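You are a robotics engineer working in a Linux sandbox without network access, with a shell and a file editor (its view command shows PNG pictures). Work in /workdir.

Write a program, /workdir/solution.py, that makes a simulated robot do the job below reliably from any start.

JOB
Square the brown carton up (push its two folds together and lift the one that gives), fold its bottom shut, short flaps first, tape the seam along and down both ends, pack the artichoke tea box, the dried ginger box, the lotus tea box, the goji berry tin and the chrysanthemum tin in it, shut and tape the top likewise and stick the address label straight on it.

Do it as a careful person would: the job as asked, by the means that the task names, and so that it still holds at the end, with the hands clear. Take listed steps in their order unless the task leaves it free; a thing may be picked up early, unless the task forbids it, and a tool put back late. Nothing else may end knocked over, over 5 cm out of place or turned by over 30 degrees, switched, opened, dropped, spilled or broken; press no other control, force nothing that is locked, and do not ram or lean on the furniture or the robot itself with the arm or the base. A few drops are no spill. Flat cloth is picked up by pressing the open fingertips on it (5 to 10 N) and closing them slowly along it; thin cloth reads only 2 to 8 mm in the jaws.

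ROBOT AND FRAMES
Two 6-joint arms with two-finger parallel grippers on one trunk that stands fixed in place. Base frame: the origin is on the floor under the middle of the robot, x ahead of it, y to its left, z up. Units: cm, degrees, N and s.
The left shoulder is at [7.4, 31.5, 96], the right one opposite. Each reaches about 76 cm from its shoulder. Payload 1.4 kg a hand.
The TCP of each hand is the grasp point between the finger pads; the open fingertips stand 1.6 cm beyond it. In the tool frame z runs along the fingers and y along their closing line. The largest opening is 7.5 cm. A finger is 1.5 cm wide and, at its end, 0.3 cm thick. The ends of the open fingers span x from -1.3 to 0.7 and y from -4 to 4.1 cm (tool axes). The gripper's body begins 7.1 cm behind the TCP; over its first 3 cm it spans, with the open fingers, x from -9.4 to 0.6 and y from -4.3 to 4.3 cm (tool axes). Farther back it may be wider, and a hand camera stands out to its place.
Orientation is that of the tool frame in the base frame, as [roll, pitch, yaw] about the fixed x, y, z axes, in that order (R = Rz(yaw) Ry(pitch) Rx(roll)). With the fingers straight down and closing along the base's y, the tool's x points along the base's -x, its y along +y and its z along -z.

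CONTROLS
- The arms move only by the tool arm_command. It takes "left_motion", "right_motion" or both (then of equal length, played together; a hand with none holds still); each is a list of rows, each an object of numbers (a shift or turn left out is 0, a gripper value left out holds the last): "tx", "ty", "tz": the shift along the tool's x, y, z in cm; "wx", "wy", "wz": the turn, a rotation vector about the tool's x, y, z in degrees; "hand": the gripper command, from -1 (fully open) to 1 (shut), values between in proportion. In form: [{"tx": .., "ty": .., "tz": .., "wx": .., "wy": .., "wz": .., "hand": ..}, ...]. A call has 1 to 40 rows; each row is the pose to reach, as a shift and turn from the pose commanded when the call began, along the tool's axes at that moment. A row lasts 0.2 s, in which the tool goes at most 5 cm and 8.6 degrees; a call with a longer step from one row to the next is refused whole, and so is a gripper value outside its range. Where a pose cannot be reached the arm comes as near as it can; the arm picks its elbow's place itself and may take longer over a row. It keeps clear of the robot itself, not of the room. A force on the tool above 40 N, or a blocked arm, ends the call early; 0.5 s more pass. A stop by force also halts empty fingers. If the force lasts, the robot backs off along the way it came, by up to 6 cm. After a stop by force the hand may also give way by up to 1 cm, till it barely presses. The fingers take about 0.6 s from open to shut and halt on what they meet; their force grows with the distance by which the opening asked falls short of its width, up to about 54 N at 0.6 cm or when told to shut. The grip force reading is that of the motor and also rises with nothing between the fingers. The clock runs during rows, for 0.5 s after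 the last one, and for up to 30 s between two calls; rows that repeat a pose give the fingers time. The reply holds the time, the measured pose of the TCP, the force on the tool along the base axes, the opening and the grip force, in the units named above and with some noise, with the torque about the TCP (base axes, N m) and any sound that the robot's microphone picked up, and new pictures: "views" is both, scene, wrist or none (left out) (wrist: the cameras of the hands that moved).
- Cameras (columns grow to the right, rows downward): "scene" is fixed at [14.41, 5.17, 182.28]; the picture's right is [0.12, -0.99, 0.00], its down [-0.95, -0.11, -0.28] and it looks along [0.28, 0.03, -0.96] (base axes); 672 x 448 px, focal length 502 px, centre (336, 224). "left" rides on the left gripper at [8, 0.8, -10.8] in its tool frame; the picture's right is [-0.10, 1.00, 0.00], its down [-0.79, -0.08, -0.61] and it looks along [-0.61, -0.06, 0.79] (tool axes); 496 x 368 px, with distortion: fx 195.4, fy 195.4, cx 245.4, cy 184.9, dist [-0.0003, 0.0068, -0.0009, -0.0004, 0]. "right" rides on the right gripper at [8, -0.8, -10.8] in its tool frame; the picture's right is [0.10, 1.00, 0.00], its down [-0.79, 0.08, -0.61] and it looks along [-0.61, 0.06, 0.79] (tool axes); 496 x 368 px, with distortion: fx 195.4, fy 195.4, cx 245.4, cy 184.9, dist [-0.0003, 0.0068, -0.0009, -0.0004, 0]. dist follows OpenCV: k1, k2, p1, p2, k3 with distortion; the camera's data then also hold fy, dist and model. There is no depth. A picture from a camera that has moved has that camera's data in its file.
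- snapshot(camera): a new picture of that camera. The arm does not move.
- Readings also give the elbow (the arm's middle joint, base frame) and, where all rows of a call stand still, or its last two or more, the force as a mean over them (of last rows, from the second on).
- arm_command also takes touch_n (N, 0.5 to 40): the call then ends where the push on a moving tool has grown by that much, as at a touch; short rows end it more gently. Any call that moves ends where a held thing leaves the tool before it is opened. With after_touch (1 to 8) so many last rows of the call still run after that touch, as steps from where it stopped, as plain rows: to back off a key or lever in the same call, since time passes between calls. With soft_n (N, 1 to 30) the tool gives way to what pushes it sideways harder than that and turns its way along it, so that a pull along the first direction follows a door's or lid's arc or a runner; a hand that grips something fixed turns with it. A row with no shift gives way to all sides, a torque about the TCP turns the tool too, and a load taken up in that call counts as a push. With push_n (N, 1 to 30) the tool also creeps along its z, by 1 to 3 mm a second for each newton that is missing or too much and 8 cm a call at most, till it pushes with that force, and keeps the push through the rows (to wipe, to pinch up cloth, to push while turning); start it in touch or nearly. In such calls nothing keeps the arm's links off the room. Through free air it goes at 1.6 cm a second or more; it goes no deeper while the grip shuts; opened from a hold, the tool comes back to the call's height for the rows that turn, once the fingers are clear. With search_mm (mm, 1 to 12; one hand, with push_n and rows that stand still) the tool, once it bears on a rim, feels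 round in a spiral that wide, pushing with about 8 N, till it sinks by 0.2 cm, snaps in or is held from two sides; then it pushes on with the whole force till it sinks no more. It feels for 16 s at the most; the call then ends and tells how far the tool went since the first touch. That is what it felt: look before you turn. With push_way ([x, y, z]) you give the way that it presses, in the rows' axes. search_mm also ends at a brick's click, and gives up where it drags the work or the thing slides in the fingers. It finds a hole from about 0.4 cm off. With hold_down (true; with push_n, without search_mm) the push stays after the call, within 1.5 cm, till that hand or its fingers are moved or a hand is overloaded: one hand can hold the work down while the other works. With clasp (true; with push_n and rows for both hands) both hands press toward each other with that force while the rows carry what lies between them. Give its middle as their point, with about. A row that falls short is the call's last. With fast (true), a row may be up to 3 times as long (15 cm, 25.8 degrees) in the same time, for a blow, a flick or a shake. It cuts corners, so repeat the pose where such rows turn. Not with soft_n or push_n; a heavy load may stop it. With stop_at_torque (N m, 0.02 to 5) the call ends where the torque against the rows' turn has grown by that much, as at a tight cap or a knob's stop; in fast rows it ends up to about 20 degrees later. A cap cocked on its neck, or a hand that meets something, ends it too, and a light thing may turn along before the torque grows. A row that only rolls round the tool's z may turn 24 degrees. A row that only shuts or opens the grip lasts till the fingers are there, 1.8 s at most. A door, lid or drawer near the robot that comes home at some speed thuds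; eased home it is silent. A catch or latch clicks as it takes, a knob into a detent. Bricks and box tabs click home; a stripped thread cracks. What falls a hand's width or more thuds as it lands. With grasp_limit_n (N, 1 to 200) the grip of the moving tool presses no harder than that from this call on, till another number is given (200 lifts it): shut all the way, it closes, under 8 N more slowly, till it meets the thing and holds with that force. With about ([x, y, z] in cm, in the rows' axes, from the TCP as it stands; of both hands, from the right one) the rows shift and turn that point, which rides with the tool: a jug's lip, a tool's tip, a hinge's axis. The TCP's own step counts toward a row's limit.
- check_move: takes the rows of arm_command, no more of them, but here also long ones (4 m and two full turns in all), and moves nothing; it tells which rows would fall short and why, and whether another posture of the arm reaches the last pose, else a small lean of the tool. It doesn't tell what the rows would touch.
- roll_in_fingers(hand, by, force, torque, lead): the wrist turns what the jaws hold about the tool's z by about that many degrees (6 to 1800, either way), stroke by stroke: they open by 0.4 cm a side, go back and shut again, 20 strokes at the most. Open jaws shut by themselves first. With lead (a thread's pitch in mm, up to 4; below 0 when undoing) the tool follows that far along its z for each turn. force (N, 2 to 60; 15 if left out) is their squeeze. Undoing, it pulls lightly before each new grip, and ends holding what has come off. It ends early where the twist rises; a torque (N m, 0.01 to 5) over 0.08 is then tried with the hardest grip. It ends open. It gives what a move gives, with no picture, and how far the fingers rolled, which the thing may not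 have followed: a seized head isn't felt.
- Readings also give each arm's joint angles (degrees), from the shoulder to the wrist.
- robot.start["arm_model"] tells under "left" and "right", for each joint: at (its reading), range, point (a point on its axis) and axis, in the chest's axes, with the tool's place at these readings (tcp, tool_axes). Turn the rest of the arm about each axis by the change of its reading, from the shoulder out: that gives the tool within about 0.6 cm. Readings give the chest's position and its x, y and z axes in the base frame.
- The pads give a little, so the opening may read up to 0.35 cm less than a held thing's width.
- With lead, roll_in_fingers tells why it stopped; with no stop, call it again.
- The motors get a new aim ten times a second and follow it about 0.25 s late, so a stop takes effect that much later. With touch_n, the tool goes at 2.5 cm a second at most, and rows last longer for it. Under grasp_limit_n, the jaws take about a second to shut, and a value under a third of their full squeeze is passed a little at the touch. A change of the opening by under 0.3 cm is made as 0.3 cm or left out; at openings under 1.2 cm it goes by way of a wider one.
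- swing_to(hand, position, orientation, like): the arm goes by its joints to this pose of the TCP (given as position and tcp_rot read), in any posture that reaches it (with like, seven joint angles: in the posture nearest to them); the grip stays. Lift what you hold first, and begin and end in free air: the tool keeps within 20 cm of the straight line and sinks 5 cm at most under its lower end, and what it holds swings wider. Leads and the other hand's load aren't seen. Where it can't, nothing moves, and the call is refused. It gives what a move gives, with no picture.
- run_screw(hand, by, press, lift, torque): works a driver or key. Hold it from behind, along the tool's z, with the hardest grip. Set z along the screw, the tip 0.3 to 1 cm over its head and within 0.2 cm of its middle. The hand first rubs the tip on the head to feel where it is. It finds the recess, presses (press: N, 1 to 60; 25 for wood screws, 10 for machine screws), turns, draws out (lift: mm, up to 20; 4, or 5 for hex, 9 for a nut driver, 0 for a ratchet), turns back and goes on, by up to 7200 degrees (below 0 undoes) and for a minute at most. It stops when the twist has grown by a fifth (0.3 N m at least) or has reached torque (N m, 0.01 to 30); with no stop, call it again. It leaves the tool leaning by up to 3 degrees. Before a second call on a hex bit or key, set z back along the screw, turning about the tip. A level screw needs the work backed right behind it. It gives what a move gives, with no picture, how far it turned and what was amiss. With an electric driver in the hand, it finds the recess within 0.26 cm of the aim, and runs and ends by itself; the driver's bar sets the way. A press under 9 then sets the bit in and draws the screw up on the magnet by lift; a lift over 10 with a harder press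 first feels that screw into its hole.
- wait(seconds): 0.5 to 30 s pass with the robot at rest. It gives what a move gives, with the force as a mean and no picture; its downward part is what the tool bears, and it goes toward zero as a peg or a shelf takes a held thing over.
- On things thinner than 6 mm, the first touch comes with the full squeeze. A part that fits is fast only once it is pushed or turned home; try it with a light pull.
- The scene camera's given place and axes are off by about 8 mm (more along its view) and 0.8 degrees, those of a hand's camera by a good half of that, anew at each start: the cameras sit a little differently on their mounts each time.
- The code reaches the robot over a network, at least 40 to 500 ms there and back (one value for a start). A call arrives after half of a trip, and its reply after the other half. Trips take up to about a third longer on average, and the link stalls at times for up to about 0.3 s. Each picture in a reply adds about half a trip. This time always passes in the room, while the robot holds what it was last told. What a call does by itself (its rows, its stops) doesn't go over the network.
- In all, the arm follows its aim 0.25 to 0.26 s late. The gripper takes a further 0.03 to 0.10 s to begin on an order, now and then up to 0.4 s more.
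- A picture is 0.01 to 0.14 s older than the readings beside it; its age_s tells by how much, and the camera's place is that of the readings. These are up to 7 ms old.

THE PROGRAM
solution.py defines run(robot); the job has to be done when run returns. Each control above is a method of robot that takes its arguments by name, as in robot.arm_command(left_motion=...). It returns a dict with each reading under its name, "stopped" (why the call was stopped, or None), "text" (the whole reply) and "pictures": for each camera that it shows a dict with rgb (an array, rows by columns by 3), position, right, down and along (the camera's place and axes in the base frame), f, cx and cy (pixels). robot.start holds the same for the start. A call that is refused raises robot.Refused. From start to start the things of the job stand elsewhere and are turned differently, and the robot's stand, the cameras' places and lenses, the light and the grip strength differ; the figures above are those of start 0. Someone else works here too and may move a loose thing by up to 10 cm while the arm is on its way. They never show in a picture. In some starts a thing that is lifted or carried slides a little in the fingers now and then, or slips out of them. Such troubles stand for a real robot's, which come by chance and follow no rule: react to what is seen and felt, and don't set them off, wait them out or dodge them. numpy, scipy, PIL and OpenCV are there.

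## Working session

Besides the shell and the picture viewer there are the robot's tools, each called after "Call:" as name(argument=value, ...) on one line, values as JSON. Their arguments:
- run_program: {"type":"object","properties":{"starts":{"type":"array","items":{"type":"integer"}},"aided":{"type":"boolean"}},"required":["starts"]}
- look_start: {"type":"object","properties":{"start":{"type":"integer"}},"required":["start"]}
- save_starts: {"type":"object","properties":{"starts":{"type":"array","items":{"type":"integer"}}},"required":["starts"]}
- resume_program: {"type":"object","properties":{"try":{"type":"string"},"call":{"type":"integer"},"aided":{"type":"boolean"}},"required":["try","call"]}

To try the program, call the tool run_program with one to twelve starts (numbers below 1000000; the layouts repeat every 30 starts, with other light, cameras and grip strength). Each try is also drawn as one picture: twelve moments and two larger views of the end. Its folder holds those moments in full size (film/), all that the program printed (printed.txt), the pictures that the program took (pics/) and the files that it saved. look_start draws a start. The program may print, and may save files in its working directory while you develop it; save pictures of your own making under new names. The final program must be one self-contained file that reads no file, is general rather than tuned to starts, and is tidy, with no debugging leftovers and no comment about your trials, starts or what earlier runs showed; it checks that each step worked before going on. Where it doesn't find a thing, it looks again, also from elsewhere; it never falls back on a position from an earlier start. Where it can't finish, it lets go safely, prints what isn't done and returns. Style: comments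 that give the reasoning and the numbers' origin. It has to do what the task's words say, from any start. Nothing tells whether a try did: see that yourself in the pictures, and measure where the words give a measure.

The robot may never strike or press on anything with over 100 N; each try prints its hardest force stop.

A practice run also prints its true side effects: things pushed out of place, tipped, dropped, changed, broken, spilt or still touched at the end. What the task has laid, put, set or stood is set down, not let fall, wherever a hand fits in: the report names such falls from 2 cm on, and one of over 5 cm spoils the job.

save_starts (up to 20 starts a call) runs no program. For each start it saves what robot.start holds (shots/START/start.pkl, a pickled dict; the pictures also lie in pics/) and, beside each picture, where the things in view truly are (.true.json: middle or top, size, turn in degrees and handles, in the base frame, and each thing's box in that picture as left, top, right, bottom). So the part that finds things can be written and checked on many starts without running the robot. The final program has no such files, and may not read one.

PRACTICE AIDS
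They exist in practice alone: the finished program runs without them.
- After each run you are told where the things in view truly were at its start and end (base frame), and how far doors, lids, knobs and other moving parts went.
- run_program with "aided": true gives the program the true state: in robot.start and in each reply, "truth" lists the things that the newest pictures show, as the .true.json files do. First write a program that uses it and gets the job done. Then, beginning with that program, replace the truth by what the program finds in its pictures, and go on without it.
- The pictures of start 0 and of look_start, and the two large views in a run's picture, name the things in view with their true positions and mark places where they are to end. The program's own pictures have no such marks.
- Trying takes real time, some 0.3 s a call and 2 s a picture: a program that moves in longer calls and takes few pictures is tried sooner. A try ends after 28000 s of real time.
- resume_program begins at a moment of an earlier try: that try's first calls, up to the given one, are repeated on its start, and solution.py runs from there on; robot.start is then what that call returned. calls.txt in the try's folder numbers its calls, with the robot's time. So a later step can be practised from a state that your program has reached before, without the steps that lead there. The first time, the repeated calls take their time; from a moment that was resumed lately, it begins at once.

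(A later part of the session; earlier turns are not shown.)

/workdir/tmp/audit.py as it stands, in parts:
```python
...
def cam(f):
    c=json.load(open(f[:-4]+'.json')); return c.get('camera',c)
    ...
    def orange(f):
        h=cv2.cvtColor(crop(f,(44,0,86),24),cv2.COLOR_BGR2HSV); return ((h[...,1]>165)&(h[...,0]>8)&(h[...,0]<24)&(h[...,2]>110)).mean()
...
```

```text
truly, parts that move: brown carton right bottom flap turns from 90 (shut) to 0 (open) degrees: -0 at the start, -0.8 to 132.7 on the way, 89.7 at the end; brown carton back bottom flap turns from 90 (shut) to 0 (open) degrees: 0 at the start, -21.9 to 90.3 on the way, 90 at the end; brown carton right wall turns from 90 (shut) to 0 (open) degrees: 2 at the start, 2 to 135 on the way, 92.2 at the end; brown carton back wall turns from 90 (shut) to 0 (open) degrees: 178 at the start, 45 to 178 on the way, 87.8 at the end; brown carton back top flap turns from 90 (shut) to 0 (open) degrees: 0 at the start, -0.6 to 90.3 on the way, 90.2 at the end; brown carton left bottom flap turns from 90 (shut) to 0 (open) degrees: 0 at the start, 0 to 131.7 on the way, 89.7 at the end; brown carton front bottom flap turns from 90 (shut) to 0 (open) degrees: 0 at the start, -1.3 to 90.3 on the way, 90 at the end; brown carton left wall turns from 90 (shut) to 0 (open) degrees: 2 at the start, 2 to 121 on the way, 92.2 at the end

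start 676: the program ran to its end; ended at 1083 s after 508 calls; force stops 0; side effects: none; picture: runs/072_start676/film.png
truly, at the start (base frame, cm): artichoke tea box middle [65.0, 41.5, 76.8], turned -90.0 degrees; brown carton inside top [42.3, 11.0, 81.8], turned -90.0 degrees; dried ginger box middle [57.6, 41.5, 76.8], turned -90.0 degrees; lotus tea box middle [50.2, 41.5, 76.8], turned -90.0 degrees; goji berry tin middle [62.8, 30.7, 76.8], turned -90.0 degrees; chrysanthemum tin middle [52.8, 30.7, 76.8], turned -90.0 degrees; address label middle [57.7, -21.5, 81.5], turned -90.0 degrees; brown carton back bottom flap middle [37.9, -4.0, 75.1], turned to 0.0 degrees (shut 90.0, open 0.0); brown carton right bottom flap middle [38.3, -7.5, 74.4], turned to -0.0 degrees (shut 90.0, open 0.0); brown carton front bottom flap middle [37.9, 11.0, 74.2], turned to 0.0 degrees (shut 90.0, open 0.0); brown carton left bottom flap middle [38.3, 14.5, 74.8], turned to 0.0 degrees (shut 90.0, open 0.0); brown carton back wall middle [46.8, -4.0, 75.1], turned to 178.0 degrees (shut 90.0, open 0.0); brown carton right wall middle [46.8, -7.5, 74.4], turned to 2.0 degrees (shut 90.0, open 0.0); brown carton left wall middle [46.8, 14.5, 74.8], turned to 2.0 degrees (shut 90.0, open 0.0); red tape gun middle [39.3, 39.0, 76.9], turned -90.0 degrees; brown carton back top flap middle [55.7, -4.0, 75.1], turned to 0.0 degrees (shut 90.0, open 0.0)
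truly, at the end (base frame, cm): brown carton middle [49.0, 0.8, 79.2], turned -122.0 degrees; address label middle [45.3, 3.3, 84.5], turned -33.0 degrees; red tape gun middle [39.7, 39.1, 76.9], turned -90.0 degrees; brown carton back top flap middle [39.2, 6.9, 84.3], turned to 90.2 degrees (shut 90.0, open 0.0); brown carton back wall middle [36.0, 8.9, 79.2], turned to 90.8 degrees (shut 90.0, open 0.0); brown carton right wall middle [36.5, -4.6, 79.2], turned to 89.2 degrees (shut 90.0, open 0.0); brown carton right top flap middle [38.5, -1.3, 83.9], turned to 90.0 degrees (shut 90.0, open 0.0); herb order board middle [57.8, 36.5, 74.4], turned -90.0 degrees; brown carton front top flap middle [45.8, 2.9, 84.3], turned to 90.3 degrees (shut 90.0, open 0.0); label feeder middle [60.3, -21.5, 77.7], turned -90.0 degrees
truly, parts that move: brown carton back bottom flap turns from 90 (shut) to 0 (open) degrees: 0 at the start, -20.1 to 90.3 on the way, 90 at the end; brown carton right bottom flap turns from 90 (shut) to 0 (open) degrees: -0 at the start, -1.1 to 128.9 on the way, 89.7 at the end; brown carton front bottom flap turns from 90 (shut) to 0 (open) degrees: 0 at the start, 0 to 90.3 on the way, 90 at the end; brown carton left bottom flap turns from 90 (shut) to 0 (open) degrees: 0 at the start, -1.9 to 127.3 on the way, 89.7 at the end; brown carton back wall turns from 90 (shut) to 0 (open) degrees: 178 at the start, 45 to 178 on the way, 90.8 at the end; brown carton right wall turns from 90 (shut) to 0 (open) degrees: 2 at the start, 2 to 135 on the way, 89.2 at the end; brown carton left wall turns from 90 (shut) to 0 (open) degrees: 2 at the start, 2 to 118.4 on the way, 89.2 at the end; brown carton back top flap turns from 90 (shut) to 0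 (open) degrees: 0 at the start, -1.2 to 90.3 on the way, 90.2 at the end

start 682: the program ran to its end; ended at 792 s after 511 calls; force stops 0; side effects: none; picture: runs/072_start682/film.png
truly, at the start (base frame, cm): brown carton middle [41.8, 11.0, 74.2], turned -90.0 degrees; artichoke tea box middle [60.0, 41.5, 76.8], turned -90.0 degrees; brown carton inside top [37.3, 11.0, 81.8], turned -90.0 degrees; dried ginger box middle [52.6, 41.5, 76.8], turned -90.0 degrees; lotus tea box middle [45.2, 41.5, 76.8], turned -90.0 degrees; goji berry tin middle [57.8, 30.7, 76.8], turned -90.0 degrees; chrysanthemum tin middle [47.8, 30.7, 76.8], turned -90.0 degrees; address label middle [52.7, -21.5, 81.5], turned -90.0 degrees; brown carton back bottom flap middle [32.9, -4.0, 75.1], turned to 0.0 degrees (shut 90.0, open 0.0); brown carton right bottom flap middle [33.3, -7.5, 74.4], turned to -0.0 degrees (shut 90.0, open 0.0); brown carton front bottom flap middle [32.9, 11.0, 74.2], turned to 0.0 degrees (shut 90.0, open 0.0); brown carton back wall middle [41.8, -4.0, 75.1], turned to 178.0 degrees (shut 90.0, open 0.0); brown carton left bottom flap middle [33.3, 14.5, 74.8], turned to 0.0 degrees (shut 90.0, open 0.0); brown carton right wall middle [41.8, -7.5, 74.4], turned to 2.0 degrees (shut 90.0, open 0.0); brown carton left wall middle [41.8, 14.5, 74.8], turned to 2.0 degrees (shut 90.0, open 0.0); brown carton back top flap middle [50.7, -4.0, 75.1], turned to 0.0 degrees (shut 90.0, open 0.0)
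truly, at the end (base frame, cm): brown carton middle [46.8, 1.3, 79.2], turned -119.0 degrees; address label middle [42.8, 4.0, 84.5], turned -28.0 degrees; red tape gun middle [35.0, 39.8, 76.9], turned -89.0 degrees; brown carton left top flap middle [43.6, 11.8, 83.9], turned to 89.9 degrees (shut 90.0, open 0.0); brown carton back top flap middle [37.0, 7.4, 84.3], turned to 90.2 degrees (shut 90.0, open 0.0); brown carton back wall middle [33.6, 9.2, 79.2], turned to 87.6 degrees (shut 90.0, open 0.0); brown carton left wall middle [45.6, 15.1, 79.2], turned to 92.4 degrees (shut 90.0, open 0.0); herb order board middle [52.8, 36.5, 74.4], turned -90.0 degrees; brown carton right wall middle [34.8, -4.6, 79.2], turned to 92.4 degrees (shut 90.0, open 0.0); brown carton right top flap middle [36.8, -1.3, 83.9], turned to 89.9 degrees (shut 90.0, open 0.0); label feeder middle [55.3, -21.5, 77.7], turned -90.0 degrees; brown carton front top flap middle [43.5, 3.1, 84.3], turned to 90.0 degrees (shut 90.0, open 0.0)
truly, parts that move: brown carton back bottom flap turns from 90 (shut) to 0 (open) degrees: 0 at the start, -21.6 to 90.3 on the way, 90 at the end; brown carton right bottom flap turns from 90 (shut) to 0 (open) degrees: -0 at the start, -4.2 to 130.1 on the way, 89.7 at the end; brown carton front bottom flap turns from 90 (shut) to 0 (open) degrees: 0 at the start, 0 to 90.3 on the way, 90 at the end; brown carton back wall turns from 90 (shut) to 0 (open) degrees: 178 at the start, 45 to 178 on the way, 87.6 at the end; brown carton left bottom flap turns from 90 (shut) to 0 (open) degrees: 0 at the start, 0 to 129 on the way, 89.7 at the end; brown carton right wall turns from 90 (shut) to 0 (open) degrees: 2 at the start, 2 to 135 on the way,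 92.4 at the end; brown carton left wall turns from 90 (shut) to 0 (open) degrees: 2 at the start, 2 to 112.3 on the way, 92.4 at the end; brown carton back top flap turns from 90 (shut) to 0 (open) degrees: 0 at the start, -2.1 to 90.3 on the way, 90.2 at the end

start 696: the program ran to its end; ended at 794 s after 519 calls; force stops 0; side effects: none; picture: runs/072_start696/film.png
truly, at the start (base frame, cm): brown carton middle [35.6, 7.3, 74.2], turned -83.0 degrees; artichoke tea box middle [55.0, 41.5, 76.8], turned -90.0 degrees; brown carton inside top [31.1, 6.8, 81.8], turned -83.0 degrees; dried ginger box middle [47.6, 41.5, 76.8], turned -90.0 degrees; lotus tea box middle [40.2, 41.5, 76.8], turned -90.0 degrees; goji berry tin middle [52.8, 30.7, 76.8], turned -90.0 degrees; chrysanthemum tin middle [42.8, 30.7, 76.8], turned -90.0 degrees; address label middle [45.5, -26.2, 81.5], turned -78.0 degrees; brown carton front bottom flap middle [26.7, 6.3, 74.2], turned to 0.0 degrees (shut 90.0, open 0.0); brown carton left bottom flap middle [26.7, 9.8, 74.8], turned to 0.0 degrees (shut 90.0, open 0.0); brown carton back bottom flap middle [28.5, -8.6, 75.1], turned to 0.0 degrees (shut 90.0, open 0.0); brown carton left wall middle [35.2, 10.8, 74.8], turned to 2.0 degrees (shut 90.0, open 0.0); brown carton back wall middle [37.3, -7.6, 75.1], turned to 178.0 degrees (shut 90.0, open 0.0); brown carton right bottom flap middle [29.3, -12.1, 74.4], turned to -0.0 degrees (shut 90.0, open 0.0); brown carton right wall middle [37.7, -11.1, 74.4], turned to 2.0 degrees (shut 90.0, open 0.0); red tape gun middle [28.6, 40.5, 76.9], turned -91.0 degrees
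truly, at the end (base frame, cm): brown carton middle [46.5, 2.9, 79.2], turned -115.0 degrees; address label middle [42.5, 5.3, 84.5], turned -25.0 degrees; red tape gun middle [30.0, 40.6, 76.9], turned -93.0 degrees; herb order board middle [47.8, 36.5, 74.4], turned -90.0 degrees; brown carton back top flap middle [36.2, 8.3, 84.3], turned to 90.0 degrees (shut 90.0, open 0.0); label feeder middle [48.1, -25.6, 77.7], turned -77.0 degrees; brown carton back wall middle [32.8, 9.9, 79.2], turned to 87.6 degrees (shut 90.0, open 0.0); brown carton front top flap middle [43.0, 4.5, 84.3], turned to 90.0 degrees (shut 90.0, open 0.0); brown carton right wall middle [34.9, -3.8, 79.2], turned to 92.4 degrees (shut 90.0, open 0.0); brown carton right top flap middle [36.7, -0.4, 83.9], turned to 89.7 degrees (shut 90.0, open 0.0)
truly, parts that move: brown carton front bottom flap turns from 90 (shut) to 0 (open) degrees: 0 at the start, -1.5 to 90.3 on the way, 90 at the end; brown carton left bottom flap turns from 90 (shut) to 0 (open) degrees: 0 at the start, 0 to 126.9 on the way, 89.7 at the end; brown carton back bottom flap turns from 90 (shut) to 0 (open) degrees: 0 at the start, -21 to 90.3 on the way, 90 at the end; brown carton left wall turns from 90 (shut) to 0 (open) degrees: 2 at the start, 2 to 135 on the way, 92.4 at the end; brown carton back wall turns from 90 (shut) to 0 (open) degrees: 178 at the start, 45 to 178 on the way, 87.6 at the end; brown carton right bottom flap turns from 90 (shut) to 0 (open) degrees: -0 at the start, -1.4 to 126.6 on the way, 89.7 at the end; brown carton right wall turns from 90 (shut) to 0 (open) degrees: 2 at the start, 2 to 135 on the way, 92.4 at the end; brown carton left top flap turns from 90 (shut) to 0 (open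) degrees: 0 at the start, -3.5 to 126.3 on the way, 89.7 at the end

start 727: the program ran to its end; ended at 779 s after 522 calls; force stops 0; side effects: none; picture: runs/072_start727/film.png
truly, at the start (base frame, cm): brown carton middle [31.1, 0.5, 74.2], turned -84.0 degrees; artichoke tea box middle [55.0, 31.5, 76.8], turned -90.0 degrees; brown carton inside top [26.6, 0.0, 81.8], turned -84.0 degrees; dried ginger box middle [47.6, 31.5, 76.8], turned -90.0 degrees; lotus tea box middle [40.2, 31.5, 76.8], turned -90.0 degrees; goji berry tin middle [52.8, 20.7, 76.8], turned -90.0 degrees; chrysanthemum tin middle [42.8, 20.7, 76.8], turned -90.0 degrees; address label middle [41.8, -35.3, 81.5], turned -66.0 degrees; brown carton front bottom flap middle [22.2, -0.5, 74.2], turned to 0.0 degrees (shut 90.0, open 0.0); brown carton left bottom flap middle [22.3, 3.1, 74.8], turned to 0.0 degrees (shut 90.0, open 0.0); brown carton left wall middle [30.7, 4.0, 74.8], turned to 2.0 degrees (shut 90.0, open 0.0); brown carton back wall middle [32.6, -14.4, 75.1], turned to 178.0 degrees (shut 90.0, open 0.0); brown carton back bottom flap middle [23.8, -15.4, 75.1], turned to 0.0 degrees (shut 90.0, open 0.0); brown carton front top flap middle [39.9, 1.4, 74.2], turned to 0.0 degrees (shut 90.0, open 0.0); brown carton left top flap middle [39.2, 4.9, 74.8], turned to 0.0 degrees (shut 90.0, open 0.0); brown carton right bottom flap middle [24.6, -18.8, 74.4], turned to -0.0 degrees (shut 90.0, open 0.0)
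truly, at the end (base frame, cm): brown carton middle [44.9, 0.1, 79.2], turned -114.0 degrees; address label middle [40.9, 2.2, 84.6], turned -23.0 degrees; red tape gun middle [28.9, 29.5, 76.9], turned -91.0 degrees; label feeder middle [44.2, -34.3, 77.7], turned -66.0 degrees; brown carton left top flap middle [40.8, 10.3, 83.9], turned to 90.0 degrees (shut 90.0, open 0.0); herb order board middle [48.0, 26.8, 74.4], turned -91.0 degrees; brown carton back top flap middle [34.5, 5.3, 84.3], turned to 90.3 degrees (shut 90.0, open 0.0); brown carton back wall middle [31.0, 6.9, 79.2], turned to 87.6 degrees (shut 90.0, open 0.0); brown carton right wall middle [33.4, -6.8, 79.2], turned to 92.4 degrees (shut 90.0, open 0.0); brown carton right top flap middle [35.1, -3.3, 83.9], turned to 90.0 degrees (shut 90.0, open 0.0); brown carton front top flap middle [41.4, 1.6, 84.3], turned to 90.3 degrees (shut 90.0, open 0.0)
truly, parts that move: brown carton front bottom flap turns from 90 (shut) to 0 (open) degrees: 0 at the start, 0 to 90.3 on the way, 90 at the end; brown carton left bottom flap turns from 90 (shut) to 0 (open) degrees: 0 at the start, 0 to 130.1 on the way, 89.7 at the end; brown carton left wall turns from 90 (shut) to 0 (open) degrees: 2 at the start, 2 to 101.8 on the way, 92.4 at the end; brown carton back wall turns from 90 (shut) to 0 (open) degrees: 178 at the start, 45 to 178 on the way, 87.6 at the end; brown carton back bottom flap turns from 90 (shut) to 0 (open) degrees: 0 at the start, -21.7 to 90.2 on the way, 90 at the end; brown carton front top flap turns from 90 (shut) to 0 (open) degrees: 0 at the start, -20.2 to 90.3 on the way, 90.3 at the end; brown carton left top flap turns from 90 (shut) to 0 (open) degrees: 0 at the start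, -4.1 to 129.4 on the way, 90 at the end; brown carton right bottom flap turns from 90 (shut) to 0 (open) degrees: -0 at the start, -1.2 to 134.8 on the way, 89.7 at the end

start 498: the program ran to its end; ended at 803 s after 514 calls; force stops 0; side effects: none; picture: runs/072_start498/film.png
truly, at the start (base frame, cm): brown carton middle [48.4, -0.9, 74.2], turned -85.0 degrees; artichoke tea box middle [70.0, 31.5, 76.8], turned -90.0 degrees; brown carton inside top [44.0, -1.3, 81.8], turned -85.0 degrees; dried ginger box middle [62.6, 31.5, 76.8], turned -90.0 degrees; lotus tea box middle [55.2, 31.5, 76.8], turned -90.0 degrees; goji berry tin middle [67.8, 20.7, 76.8], turned -90.0 degrees; chrysanthemum tin middle [57.8, 20.7, 76.8], turned -90.0 degrees; address label middle [56.6, -35.2, 81.5], turned -116.0 degrees; brown carton front bottom flap middle [39.6, -1.7, 74.2], turned to 0.0 degrees (shut 90.0, open 0.0); brown carton left bottom flap middle [39.7, 1.8, 74.8], turned to 0.0 degrees (shut 90.0, open 0.0); brown carton back bottom flap middle [40.9, -16.6, 75.1], turned to 0.0 degrees (shut 90.0, open 0.0); brown carton left wall middle [48.1, 2.6, 74.8], turned to 2.0 degrees (shut 90.0, open 0.0); brown carton back wall middle [49.8, -15.8, 75.1], turned to 178.0 degrees (shut 90.0, open 0.0); red tape gun middle [44.3, 29.0, 76.9], turned -90.0 degrees; brown carton left top flap middle [56.6, 3.3, 74.8], turned to 0.0 degrees (shut 90.0, open 0.0); brown carton front top flap middle [57.3, -0.1, 74.2], turned to 0.0 degrees (shut 90.0, open 0.0)
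truly, at the end (base frame, cm): brown carton middle [52.1, -2.9, 79.2], turned -126.0 degrees; address label middle [48.5, 0.4, 84.5], turned -36.0 degrees; red tape gun middle [44.4, 29.5, 76.9], turned -89.0 degrees; brown carton right wall middle [39.5, -7.1, 79.2], turned to 92.4 degrees (shut 90.0, open 0.0); brown carton right top flap middle [41.9, -4.2, 83.9], turned to 90.0 degrees (shut 90.0, open 0.0); brown carton back wall middle [40.1, 6.7, 79.2], turned to 87.6 degrees (shut 90.0, open 0.0); brown carton back top flap middle [43.2, 4.4, 84.3], turned to 90.2 degrees (shut 90.0, open 0.0); label feeder middle [58.9, -36.3, 77.7], turned -116.0 degrees; brown carton front top flap middle [49.1, -0.7, 84.3], turned to 90.3 degrees (shut 90.0, open 0.0)
truly, parts that move: brown carton front bottom flap turns from 90 (shut) to 0 (open) degrees: 0 at the start, -0.4 to 90.3 on the way, 90 at the end; brown carton left bottom flap turns from 90 (shut) to 0 (open) degrees: 0 at the start, 0 to 128.2 on the way, 89.7 at the end; brown carton back bottom flap turns from 90 (shut) to 0 (open) degrees: 0 at the start, -22 to 90.3 on the way, 90 at the end; brown carton left wall turns from 90 (shut) to 0 (open) degrees: 2 at the start, 2 to 109.9 on the way, 92.4 at the end; brown carton back wall turns from 90 (shut) to 0 (open) degrees: 178 at the start, 45 to 178 on the way, 87.6 at the end; brown carton left top flap turns from 90 (shut) to 0 (open) degrees: 0 at the start, -3.4 to 130.4 on the way, 90 at the end; brown carton front top flap turns from 90 (shut) to 0 (open) degrees: 0 at the start, -17 to 90.3 on the way, 90.3 at the end; brown carton back top flap turns from 90 (shut) to 0 (open) degrees: 0 at the start, -1.4 to 90.3 on the way, 90.2 at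 the end
```

```bash
cd /workdir; grep -E "TROUBLE|GAVE|missing \(" runs/072_*/log.txt | cut -c1-200; python3 tmp/q5.py 072 v; python3 tmp/audit.py 072; cat tr.sh lg.sh
```

```text
runs/072_start625/log.txt:TROUBLE an arm was held up
runs/072_start628/log.txt:TROUBLE the artichoke tea box is not between the fingers
runs/072_start628/log.txt:TROUBLE the address label does not stay in place
runs/072_start676/log.txt:TROUBLE the carton is not as expected
runs/072_start682/log.txt:TROUBLE an arm was held up
runs/072_start682/log.txt:TROUBLE the goji berry tin has slipped out
runs/072_start696/log.txt:TROUBLE an arm was held up
runs/072_start727/log.txt:TROUBLE the roller has left its way
64 grips
072_start682 315 goji 15 0 excess -0.12 >> 316 stopped in row 4 (left hand
box lean 0 n 27 slips 0 excess mean 0.00 max 0.13
box lean 5 n 6 slips 0 excess mean -0.05 max -0.01
box lean 10 n 1 slips 0 excess mean 0.43 max 0.43
box lean 15 n 3 slips 0 excess mean 0.07 max 0.26
box lean 20 n 1 slips 0 excess mean 0.34 max 0.34
tin lean 0 n 18 slips 1 excess mean -0.16 max -0.12
tin lean 5 n 6 slips 0 excess mean -0.10 max 0.03
tin lean 10 n 2 slips 0 excess mean 0.13 max 0.31
('artichoke', 12) 160/-15:-0.0>-0.0
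('artichoke', 16) -10/-15:-0.0>-0.0
('artichoke', 25) 160/-15:0.3
('chrysanthemum', 7) 0/-10:-0.0>-0.1
('chrysanthemum', 28) 15/-10:0.3
('dried', 18) 180/-20:0.3
('lotus', 13) 10/-10:0.4>0.1
#!/bin/bash
# tr.sh RUN : steps and troubles of each start
for d in runs/$1_start*; do echo -n "${d##*start}: "; grep -E "^== |TROUBLE|GAVE|Error|tape ok|^variant|label off" $d/log.txt | sed -E 's/^== ([0-9]+|end)[^:]*: call ([0-9]+), clock ([0-9]+).*/[\1 c\2 t\3]/; s/TROUBLE /!/; s/the //g; s/^variant //' | tr '\n' ' ' | sed 's/\[0 c1 t[0-9]*\] \[1 c[0-9]* t[0-9]*\] //'; echo; done
#!/bin/bash
# lg.sh run from-regex to-regex [width]
sed -n "/$2/,/${3:-ZZZZ}/p" runs/$1/log.txt | grep -v 'moved (-\?0.[0-2] -\?0.[0-2] -\?0.[0-9])' | sed 's/ hand out of reach, approached as far as the arm can: row [0-9]*//; s/ C([^)]*)//; s/ t90//; s/ z86.6//; s/\([ (-]\)0\./\1./g; s/-\.0/0/g; s/ w\(1\.[01]\|\.27\|3.16\|2.18\)[0-9]*//g' | cut -c1-${4:-170}
```

View /workdir/tmp/au0.png

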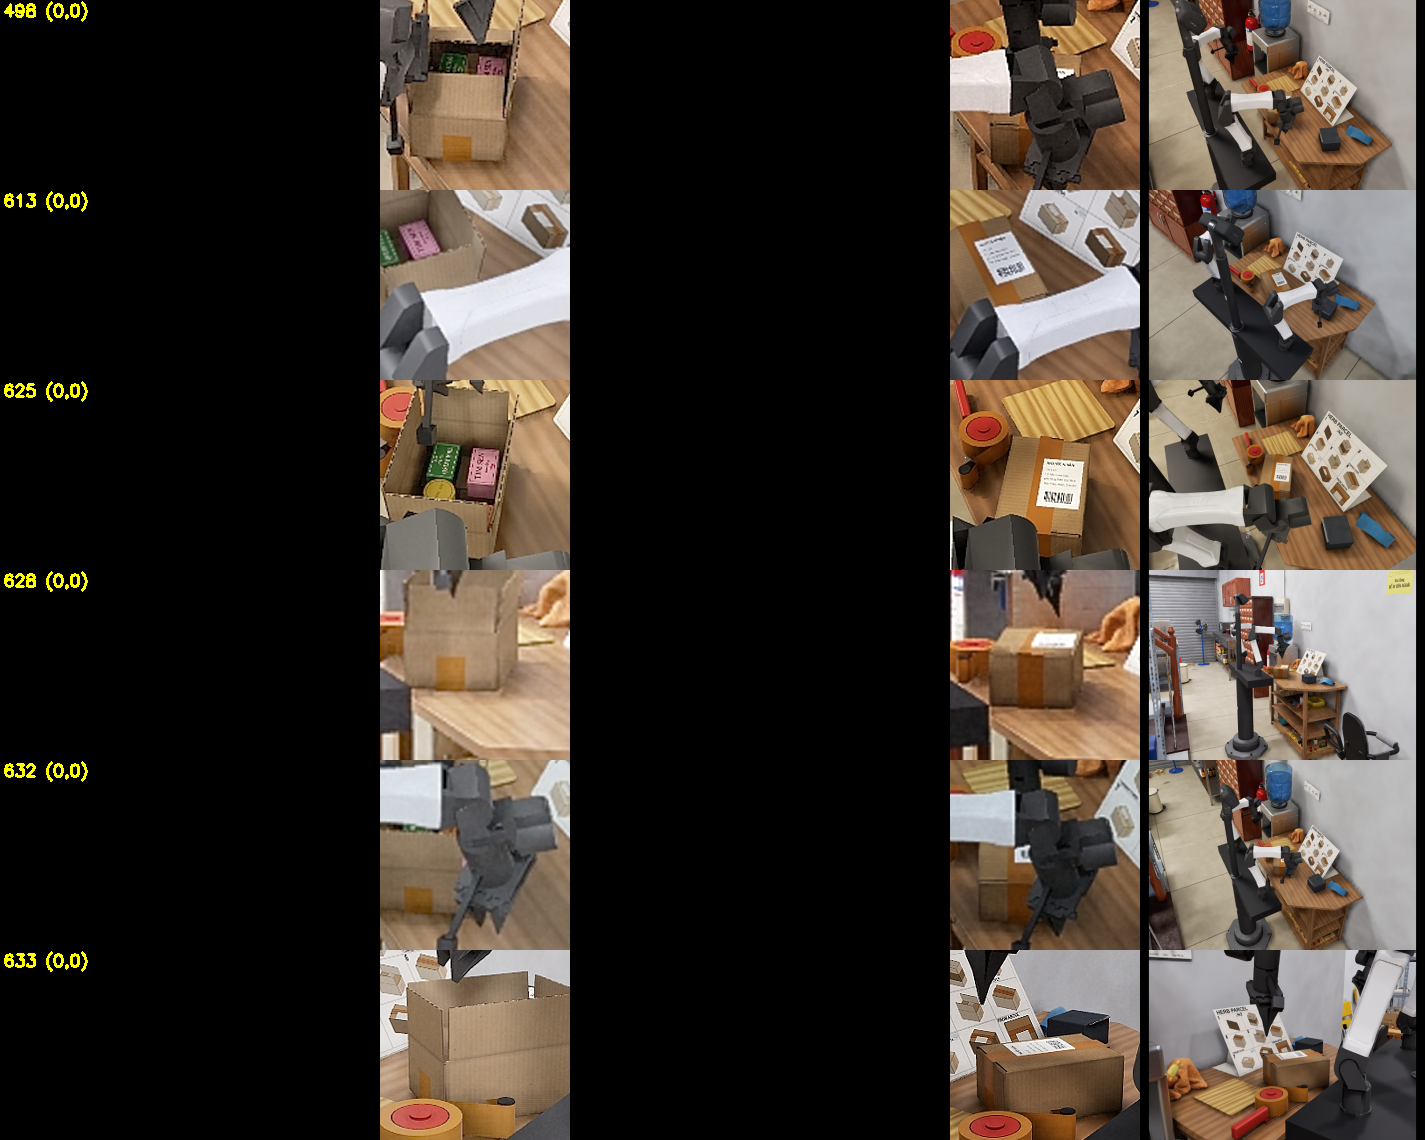

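View /workdir/tmp/au1.png

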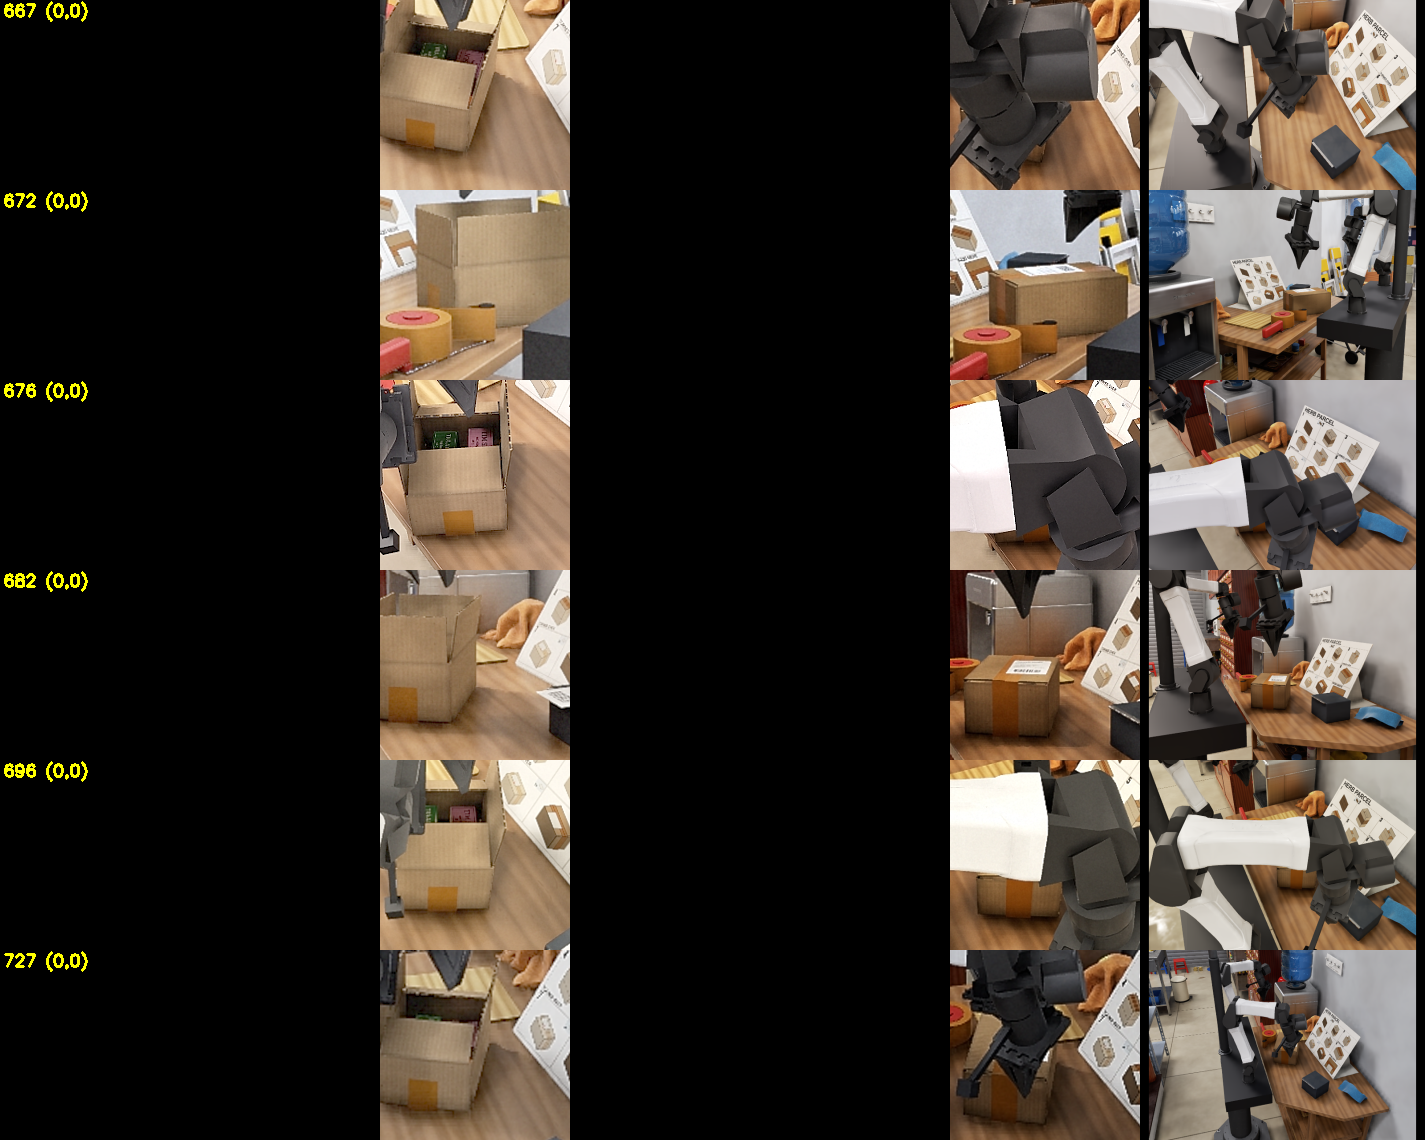

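```bash
cd /workdir; ./tr.sh 072 | sed -E 's/\[([0-9]+) c[0-9]+ t[0-9]+\]/\1/g'; cat tmp/audit.py | cut -c1-220
```

```text
498: 2 3 4 5 6 7 8 9 10 11 12 13 14 15 label off 0.3 crooked 0.1 True [end c514 t803] 
613: 2 3 4 5 6 7 8 9 10 11 12 13 14 15 label off 0.4 crooked 1.7 True [end c494 t818] 
625: 2 3 4 5 6 7 8 9 10 11 12 13 !an arm was held up 14 15 label off 0.4 crooked 0.7 True [end c535 t909] 
628: 2 3 4 5 6 7 8 9 10 11 !artichoke tea box is not between fingers 12 13 14 !address label does not stay in place 15 label off 0.4 crooked 1.8 True [end c594 t1041] 
632: 2 3 4 5 6 7 8 9 10 11 12 13 14 15 label off 0.5 crooked 0.5 True [end c494 t793] 
633: 2 3 4 5 6 7 8 9 10 11 12 13 14 15 label off 0.5 crooked 0.2 True [end c474 t760] 
667: 2 3 4 5 6 7 8 9 10 11 12 13 14 15 label off 0.1 crooked 0.5 True [end c527 t855] 
672: 2 3 4 5 6 7 8 9 10 11 12 13 14 15 label off 0.5 crooked 0.1 True [end c490 t819] 
676: !carton is not as expected 2 3 4 5 6 7 8 9 10 11 12 13 14 15 label off 0.1 crooked 0.0 True [end c508 t1083] 
682: 2 3 4 !an arm was held up 5 6 7 8 9 10 !goji berry tin has slipped out 11 12 13 14 15 label off 0.4 crooked 0.5 True [end c511 t792] 
696: 2 3 4 !an arm was held up 5 6 7 8 9 10 11 12 13 14 15 label off 0.1 crooked 0.3 True [end c519 t794] 
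727: 2 3 4 5 6 7 8 9 10 11 12 13 !roller has left its way 14 15 label off 0.2 crooked 1.6 True [end c522 t779] 
"""audit.py RUN -> tmp/au0.png, tmp/au1.png: bottom tape (right end, left end), packed, top tape (right, left), end"""
import sys,glob,json,cv2,numpy as np
def cam(f):
    c=json.load(open(f[:-4]+'.json')); return c.get('camera',c)
def crop(f,p,cm,size=190,flip=False):
    c=cam(f); d=np.array(p)-c['position']; z=d@c['along']; u=c['cx']+c['f']*(d@c['right'])/z; v=c['cy']+c['f']*(d@c['down'])/z
    s=size/(cm*c['f']/z)*(-1 if flip else 1)
    return cv2.warpAffine(cv2.imread(f),np.array([[s,0,size/2-s*u],[0,s,size/2-s*v]]),(size,size),flags=cv2.INTER_CUBIC)
rows=[]
for d in sorted(glob.glob('/workdir/runs/%s_*'%sys.argv[1])):
    F=[f for f in sorted(glob.glob(d+'/pics/*.png')) if not f.split('/')[-1].startswith('000_')]
    T=[F[i:i+3] for i in range(len(F)-2) if [f.split('_')[-1] for f in F[i:i+3]]==['scene.png','left.png','right.png']]
    def rest(f):
        p=np.array(cam(f)['position']); return np.linalg.norm([p[0]-R[0],abs(p[1])-R[1],p[2]-R[2]])<4
    R=np.array(cam(T[0][1])['position'])
    pairs=[(a,b) for a,b in zip(T,T[1:]) if F.index(b[0])-F.index(a[0])==3 and rest(a[1]) and not rest(a[2]) and rest(b[2]) and not rest(b[1]) and cam(b[1])['position'][2]<112 and a[0]>F[12]]
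    two=[i for i in range(len(F)-2) if [f.split('_')[-1] for f in F[i:i+3]]==['scene.png','left.png','scene.png']]
    def orange(f):
        h=cv2.cvtColor(crop(f,(44,0,86),24),cv2.COLOR_BGR2HSV); return ((h[...,1]>165)&(h[...,0]>8)&(h[...,0]<24)&(h[...,2]>110)).mean()
    pairs=[p for p in pairs if max(orange(p[0][0]),orange(p[1][0]))>0.04]
    mid=F[len(F)*55//100]; bot=[p for p in pairs if p[0][0]<mid]; top=[p for p in pairs if p[0][0]>=mid]
    tiles=[]
    packed=[i for i in two if np.linalg.norm(np.array(cam(F[i+1])['position'])[:2]-(43,0))<22 and cam(F[i+1])['position'][2]>98 and (not top or F[i]<top[0][0][0])]
    for P,z in ((bot,89),(top,82)):
        if P: tiles+=[crop(P[-1][0][2],(40,-8,z),30,flip=True),crop(P[-1][1][1],(49,9,z),30,flip=True)]
        else: tiles+=[np.zeros((190,190,3),np.uint8)]*2
        if z==89 and packed:
            C=[crop(f,(43,0,80),32) for f in F[packed[-1]:packed[-1]+12] if f.endswith('scene.png')]
            def bright(c):
                h=cv2.cvtColor(c[45:145,45:145],cv2.COLOR_BGR2HSV); return ((h[...,1]>70)&(h[...,2]>40)&((h[...,0]>24)&(h[...,0]<90)|(h[...,0]>150))).sum()
            tiles.append((255*(max(C,key=bright)/255.)**.6).astype(np.uint8))
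        elif z==89: tiles.append(np.zeros((190,190,3),np.uint8))
    tiles.append(crop(T[-1][0],(43,0,84),36)); tiles.append(cv2.resize(cv2.imread(sorted(glob.glob(d+'/film/*.png'))[-1]),(285,190),interpolation=cv2.INTER_AREA))
    if len(bot)>1 or len(top)>1: print(d,[[p[0][0].split('/')[-1][:3],p[1][0].split('/')[-1][:3]] for p in bot+top])
    r=np.hstack(tiles); cv2.putText(r,'%s (%d,%d)'%(d.split('start')[-1],len(bot),len(top)),(3,16),0,.55,(0,255,255),2); rows.append(r)
for k in range(0,len(rows),6): cv2.imwrite('/workdir/tmp/au%d.png'%(k//6),np.vstack(rows[k:k+6]))
```

```bash
cd /workdir; python3 - <<'P'
p='tmp/audit.py'; s=open(p).read()
s=s.replace("    R=np.array(cam(T[0][1])['position'])\n","    R=[p for p in (np.array(cam(t[1])['position']) for t in T) if p[1]>30][0]\n")
s=s.replace("    pairs=[p for p in pairs if max(orange(p[0][0]),orange(p[1][0]))>0.04]\n","    pairs=[p for p in pairs if max(orange(p[0][0]),orange(p[1][0]),orange(p[0][2]),orange(p[1][1]))>0.04]\n")
open(p,'w').write(s)
P
python3 tmp/audit.py 072; for s in 625 682 696; do echo "--- $s"; grep -B9 -A3 "TROUBLE an arm" runs/072_start$s/log.txt | cut -c1-260; done; echo --- 727; grep -B12 -A12 "TROUBLE" runs/072_start727/log.txt | cut -c1-220
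```

```text
/workdir/runs/072_start672 [['074', '080'], ['223', '227']]
--- 625
413 unrolled |l(0.3 -0.4 0.5) |r(-0.6 -0.4 -0.7) w3.23 D(-0.9 0.5 1.8) t90 ftf=77
414 far90 |l(0.3 -0.4 0.5) |r(0.1 0.0 0.2) w3.19 D(-0.9 0.5 1.8) t90  7.9
418  see carton q0.84/314 2/4 (43.6 0.1 -33.6) sh91 f[90,90,87,90] D(-1.1 0.5 0.6) t90 
== 13 taping the top: call 419, clock 683, cpu 80.9
grasp gun [0 0 0] ease 4.7, 5.9
422  see tape g q0.96/177 2/3 (32.1 13.8 76.9 -101.3) D(-0.8 0.9 -0.0 2.3)
423 round |l(0.0 0.0 0.2) w5.02 |r(0.1 0.2 0.5) w3.19 D(-1.1 0.5 0.5) t90  tape gun
425  see tape g q0.89/158  (32.0 13.8 76.9 -101.6) D(-0.8 0.9 -0.0 2.6)
   >> 428 stopped in row 5 (left hand): the held thing left the tool; the commanded pose is now the measured one
TROUBLE an arm was held up
437  see carton q0.69/246 1/3 (43.6 0.2 -34.2) sh90 f[51,90,53,90] D(-1.1 0.4 1.2) t90 btf=53 ftf=53
441  see carton q0.68/301  (43.5 0.1 -34.3) sh90 f[52,90,53,90] D(-1.0 0.5 1.3) t90 btf=53 ftf=53
442 near90 |l(-0.4 -0.0 0.0) |r(-0.7 -0.0 0.1) w3.19 D(-0.8 0.4 3.3) t90 ftf=51 6.5
--- 682
126 unrolled |l(-0.3 -0.2 0.3) |r(-1.6 -1.1 -1.6) w3.19 D(-1.0 -0.1 0.2) t90 bbf=87
127 far90 |l(-0.3 -0.2 0.3) |r(-0.0 -0.1 0.1) w3.19 D(-0.8 0.0 0.2) t90  8.0
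131  see carton q0.86/304 2/4 (45.0 -0.1 -37.7) sh88 f[90,90,88,90] D(-0.5 -0.0 0.7) t90 
== 4 taping the bottom: call 132, clock 175, cpu 21.4
grasp gun [0 0 0] ease 4.3, 6.0
135  see tape g q0.89/174  (30.0 25.0 76.9 -90.5) D(-0.6 -0.1 0.0 0.5)
136 round |l(0.0 -0.0 0.3) w4.96 |r(-0.1 0.2 0.5) w3.19 D(-0.5 -0.0 0.7) t90  tape gun
138  see tape g q0.90/140  (30.0 25.1 76.9 -90.5) D(-0.6 -0.2 0.0 0.5)
   >> 141 stopped in row 5 (left hand): the held thing left the tool; the commanded pose is now the measured one
TROUBLE an arm was held up
150  see carton q0.71/251 1/3 (44.8 -0.9 -40.8) sh88 f[53,90,53,90] D(-0.4 -0.4 -0.2) t90 bbf=53 fbf=53
154  see carton q0.73/340  (44.8 -0.9 -41.2) sh88 f[54,90,53,90] D(-0.4 -0.4 0.2) t90 bbf=53 fbf=53
155 near90 |l(-0.7 -0.4 -0.2) |r(-0.5 -0.1 0.1) w3.19 D(0.1 -0.3 0.2) t90 bbf=52 6.5
--- 696
144 unrolled |l(-0.3 -0.2 0.4) |r(-0.4 -0.1 -0.4) w3.22 D(-0.9 0.4 -0.2) t90 bbf=70
145 far90 |l(-0.3 -0.2 0.4) |r(0.3 0.1 0.2) w3.20 D(-0.8 0.4 -0.2) t90  6.5
149  see carton q0.89/267 2/4 (42.9 2.8 -30.7) sh88 f[90,90,88,90] D(-0.5 0.4 -0.3) t90 
== 4 taping the bottom: call 150, clock 194, cpu 23.5
grasp gun [0 0 0] ease 4.6, 5.5
153  see tape g q0.94/129  (23.1 26.1 76.9 -91.6) D(0.4 0.4 -0.0 0.6)
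154 round |l(0.2 0.0 0.3) w5.02 |r(-0.0 0.3 0.5) w3.20 D(-0.4 0.4 -0.3) t90  tape gun
156  see tape g q0.83/122 0/3 (22.8 26.1 76.9 -91.9) D(0.6 0.4 -0.0 0.9)
   >> 159 stopped in row 5 (left hand): the held thing left the tool; the commanded pose is now the measured one
TROUBLE an arm was held up
168  see carton q0.71/154 1/3 (42.7 3.0 -30.2) sh88 f[50,90,53,90] D(-0.1 0.1 -1.8) t90 fbf=53 bbf=53
172  see carton q0.78/322  (42.8 2.7 -31.2) sh87 f[52,90,53,90] D(-0.3 0.4 -0.8) t90 fbf=53 bbf=53
173 near90 |l(-1.0 0.1 -0.0) |r(-0.5 -0.1 0.1) w3.19 D(0.2 0.5 0.2) t90 bbf=52 6.5
--- 727
   >> 438  heard: rip
   >> 439  heard: rip, rip, snap
443  see carton q0.78/181 1/4 (37.3 3.9 -24.4) sh90 f[90,90,90,90] D(0.7 -0.1 -0.6) t90 
447  see carton q0.80/163  (37.6 4.6 -24.6) sh90 f[90,90,90,90] D(0.6 -0.8 -0.4) t90 
447  see tape g q0.59/60  slid(0.1 0.1 0.4 -0.1 -0.2 0.1)
   >> 449  heard: rip, snap, rip, rip, rip
449 ran right |l(0.2 -0.2 0.8) w2.16 |r(0.3 -0.1 0.1) D(0.6 -0.9 -0.4) t90  (0.7 -10.4 2.2)
   >> 451  heard: rip, rip, rip, rip
451 ran top |l(0.0 0.2 -0.1) w2.16 |r(-0.1 -0.0 0.1) D(0.6 -0.9 -0.4) t90  (0.2 8.7 1.5)
   >> 453 stopped in row 33 (left hand): the arm was blocked; the commanded pose is now the measured one the left forearm leant on something, up to 16 N heard: rip, rip, snap, rip
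453 ran left |l(0.0 0.0 0.0) w2.16 |r(0.0 0.0 0.0) D(0.6 -0.9 -0.4) t90  (0.5 13.9 -6.7)
   >> 454 stopped in row 4 (left hand): the arm was blocked; the commanded pose is now the measured one the left forearm leant on something, up to 19 N
TROUBLE the roller has left its way
   >> 456 stopped in row 4 (left hand): the arm was blocked; the commanded pose is now the measured one the left forearm leant on something, up to 13 N
route left short by 0.4
   >> 459  the left forearm leant on something, up to 13 N heard: snap
465  see tape g q0.96/145  (22.9 15.5 76.9 -91.1) D(0.8 -0.0 0.0 0.1)
471  see carton q0.57/183 0/6 (37.3 3.5 -24.9) sh90 f[90,90,90,90] D(0.5 -0.1 0.9) t90 
475  see carton q0.62/195 0/4 (37.3 3.4 -24.9) sh90 f[90,90,90,90] D(0.4 -0.0 0.9) t90 
  tail right 999999998888888
479  see carton q0.73/192 0/4 (37.1 3.9 -23.0) sh90 f[90,90,90,90] D(0.8 -0.4 -1.0) t90 
  tail left 978788888898877
tape 7666666666676777777669 888878 999999
== 14 sticking the label on: call 480, clock 706, cpu 95.5
grasp label 7 ease 2.3
```

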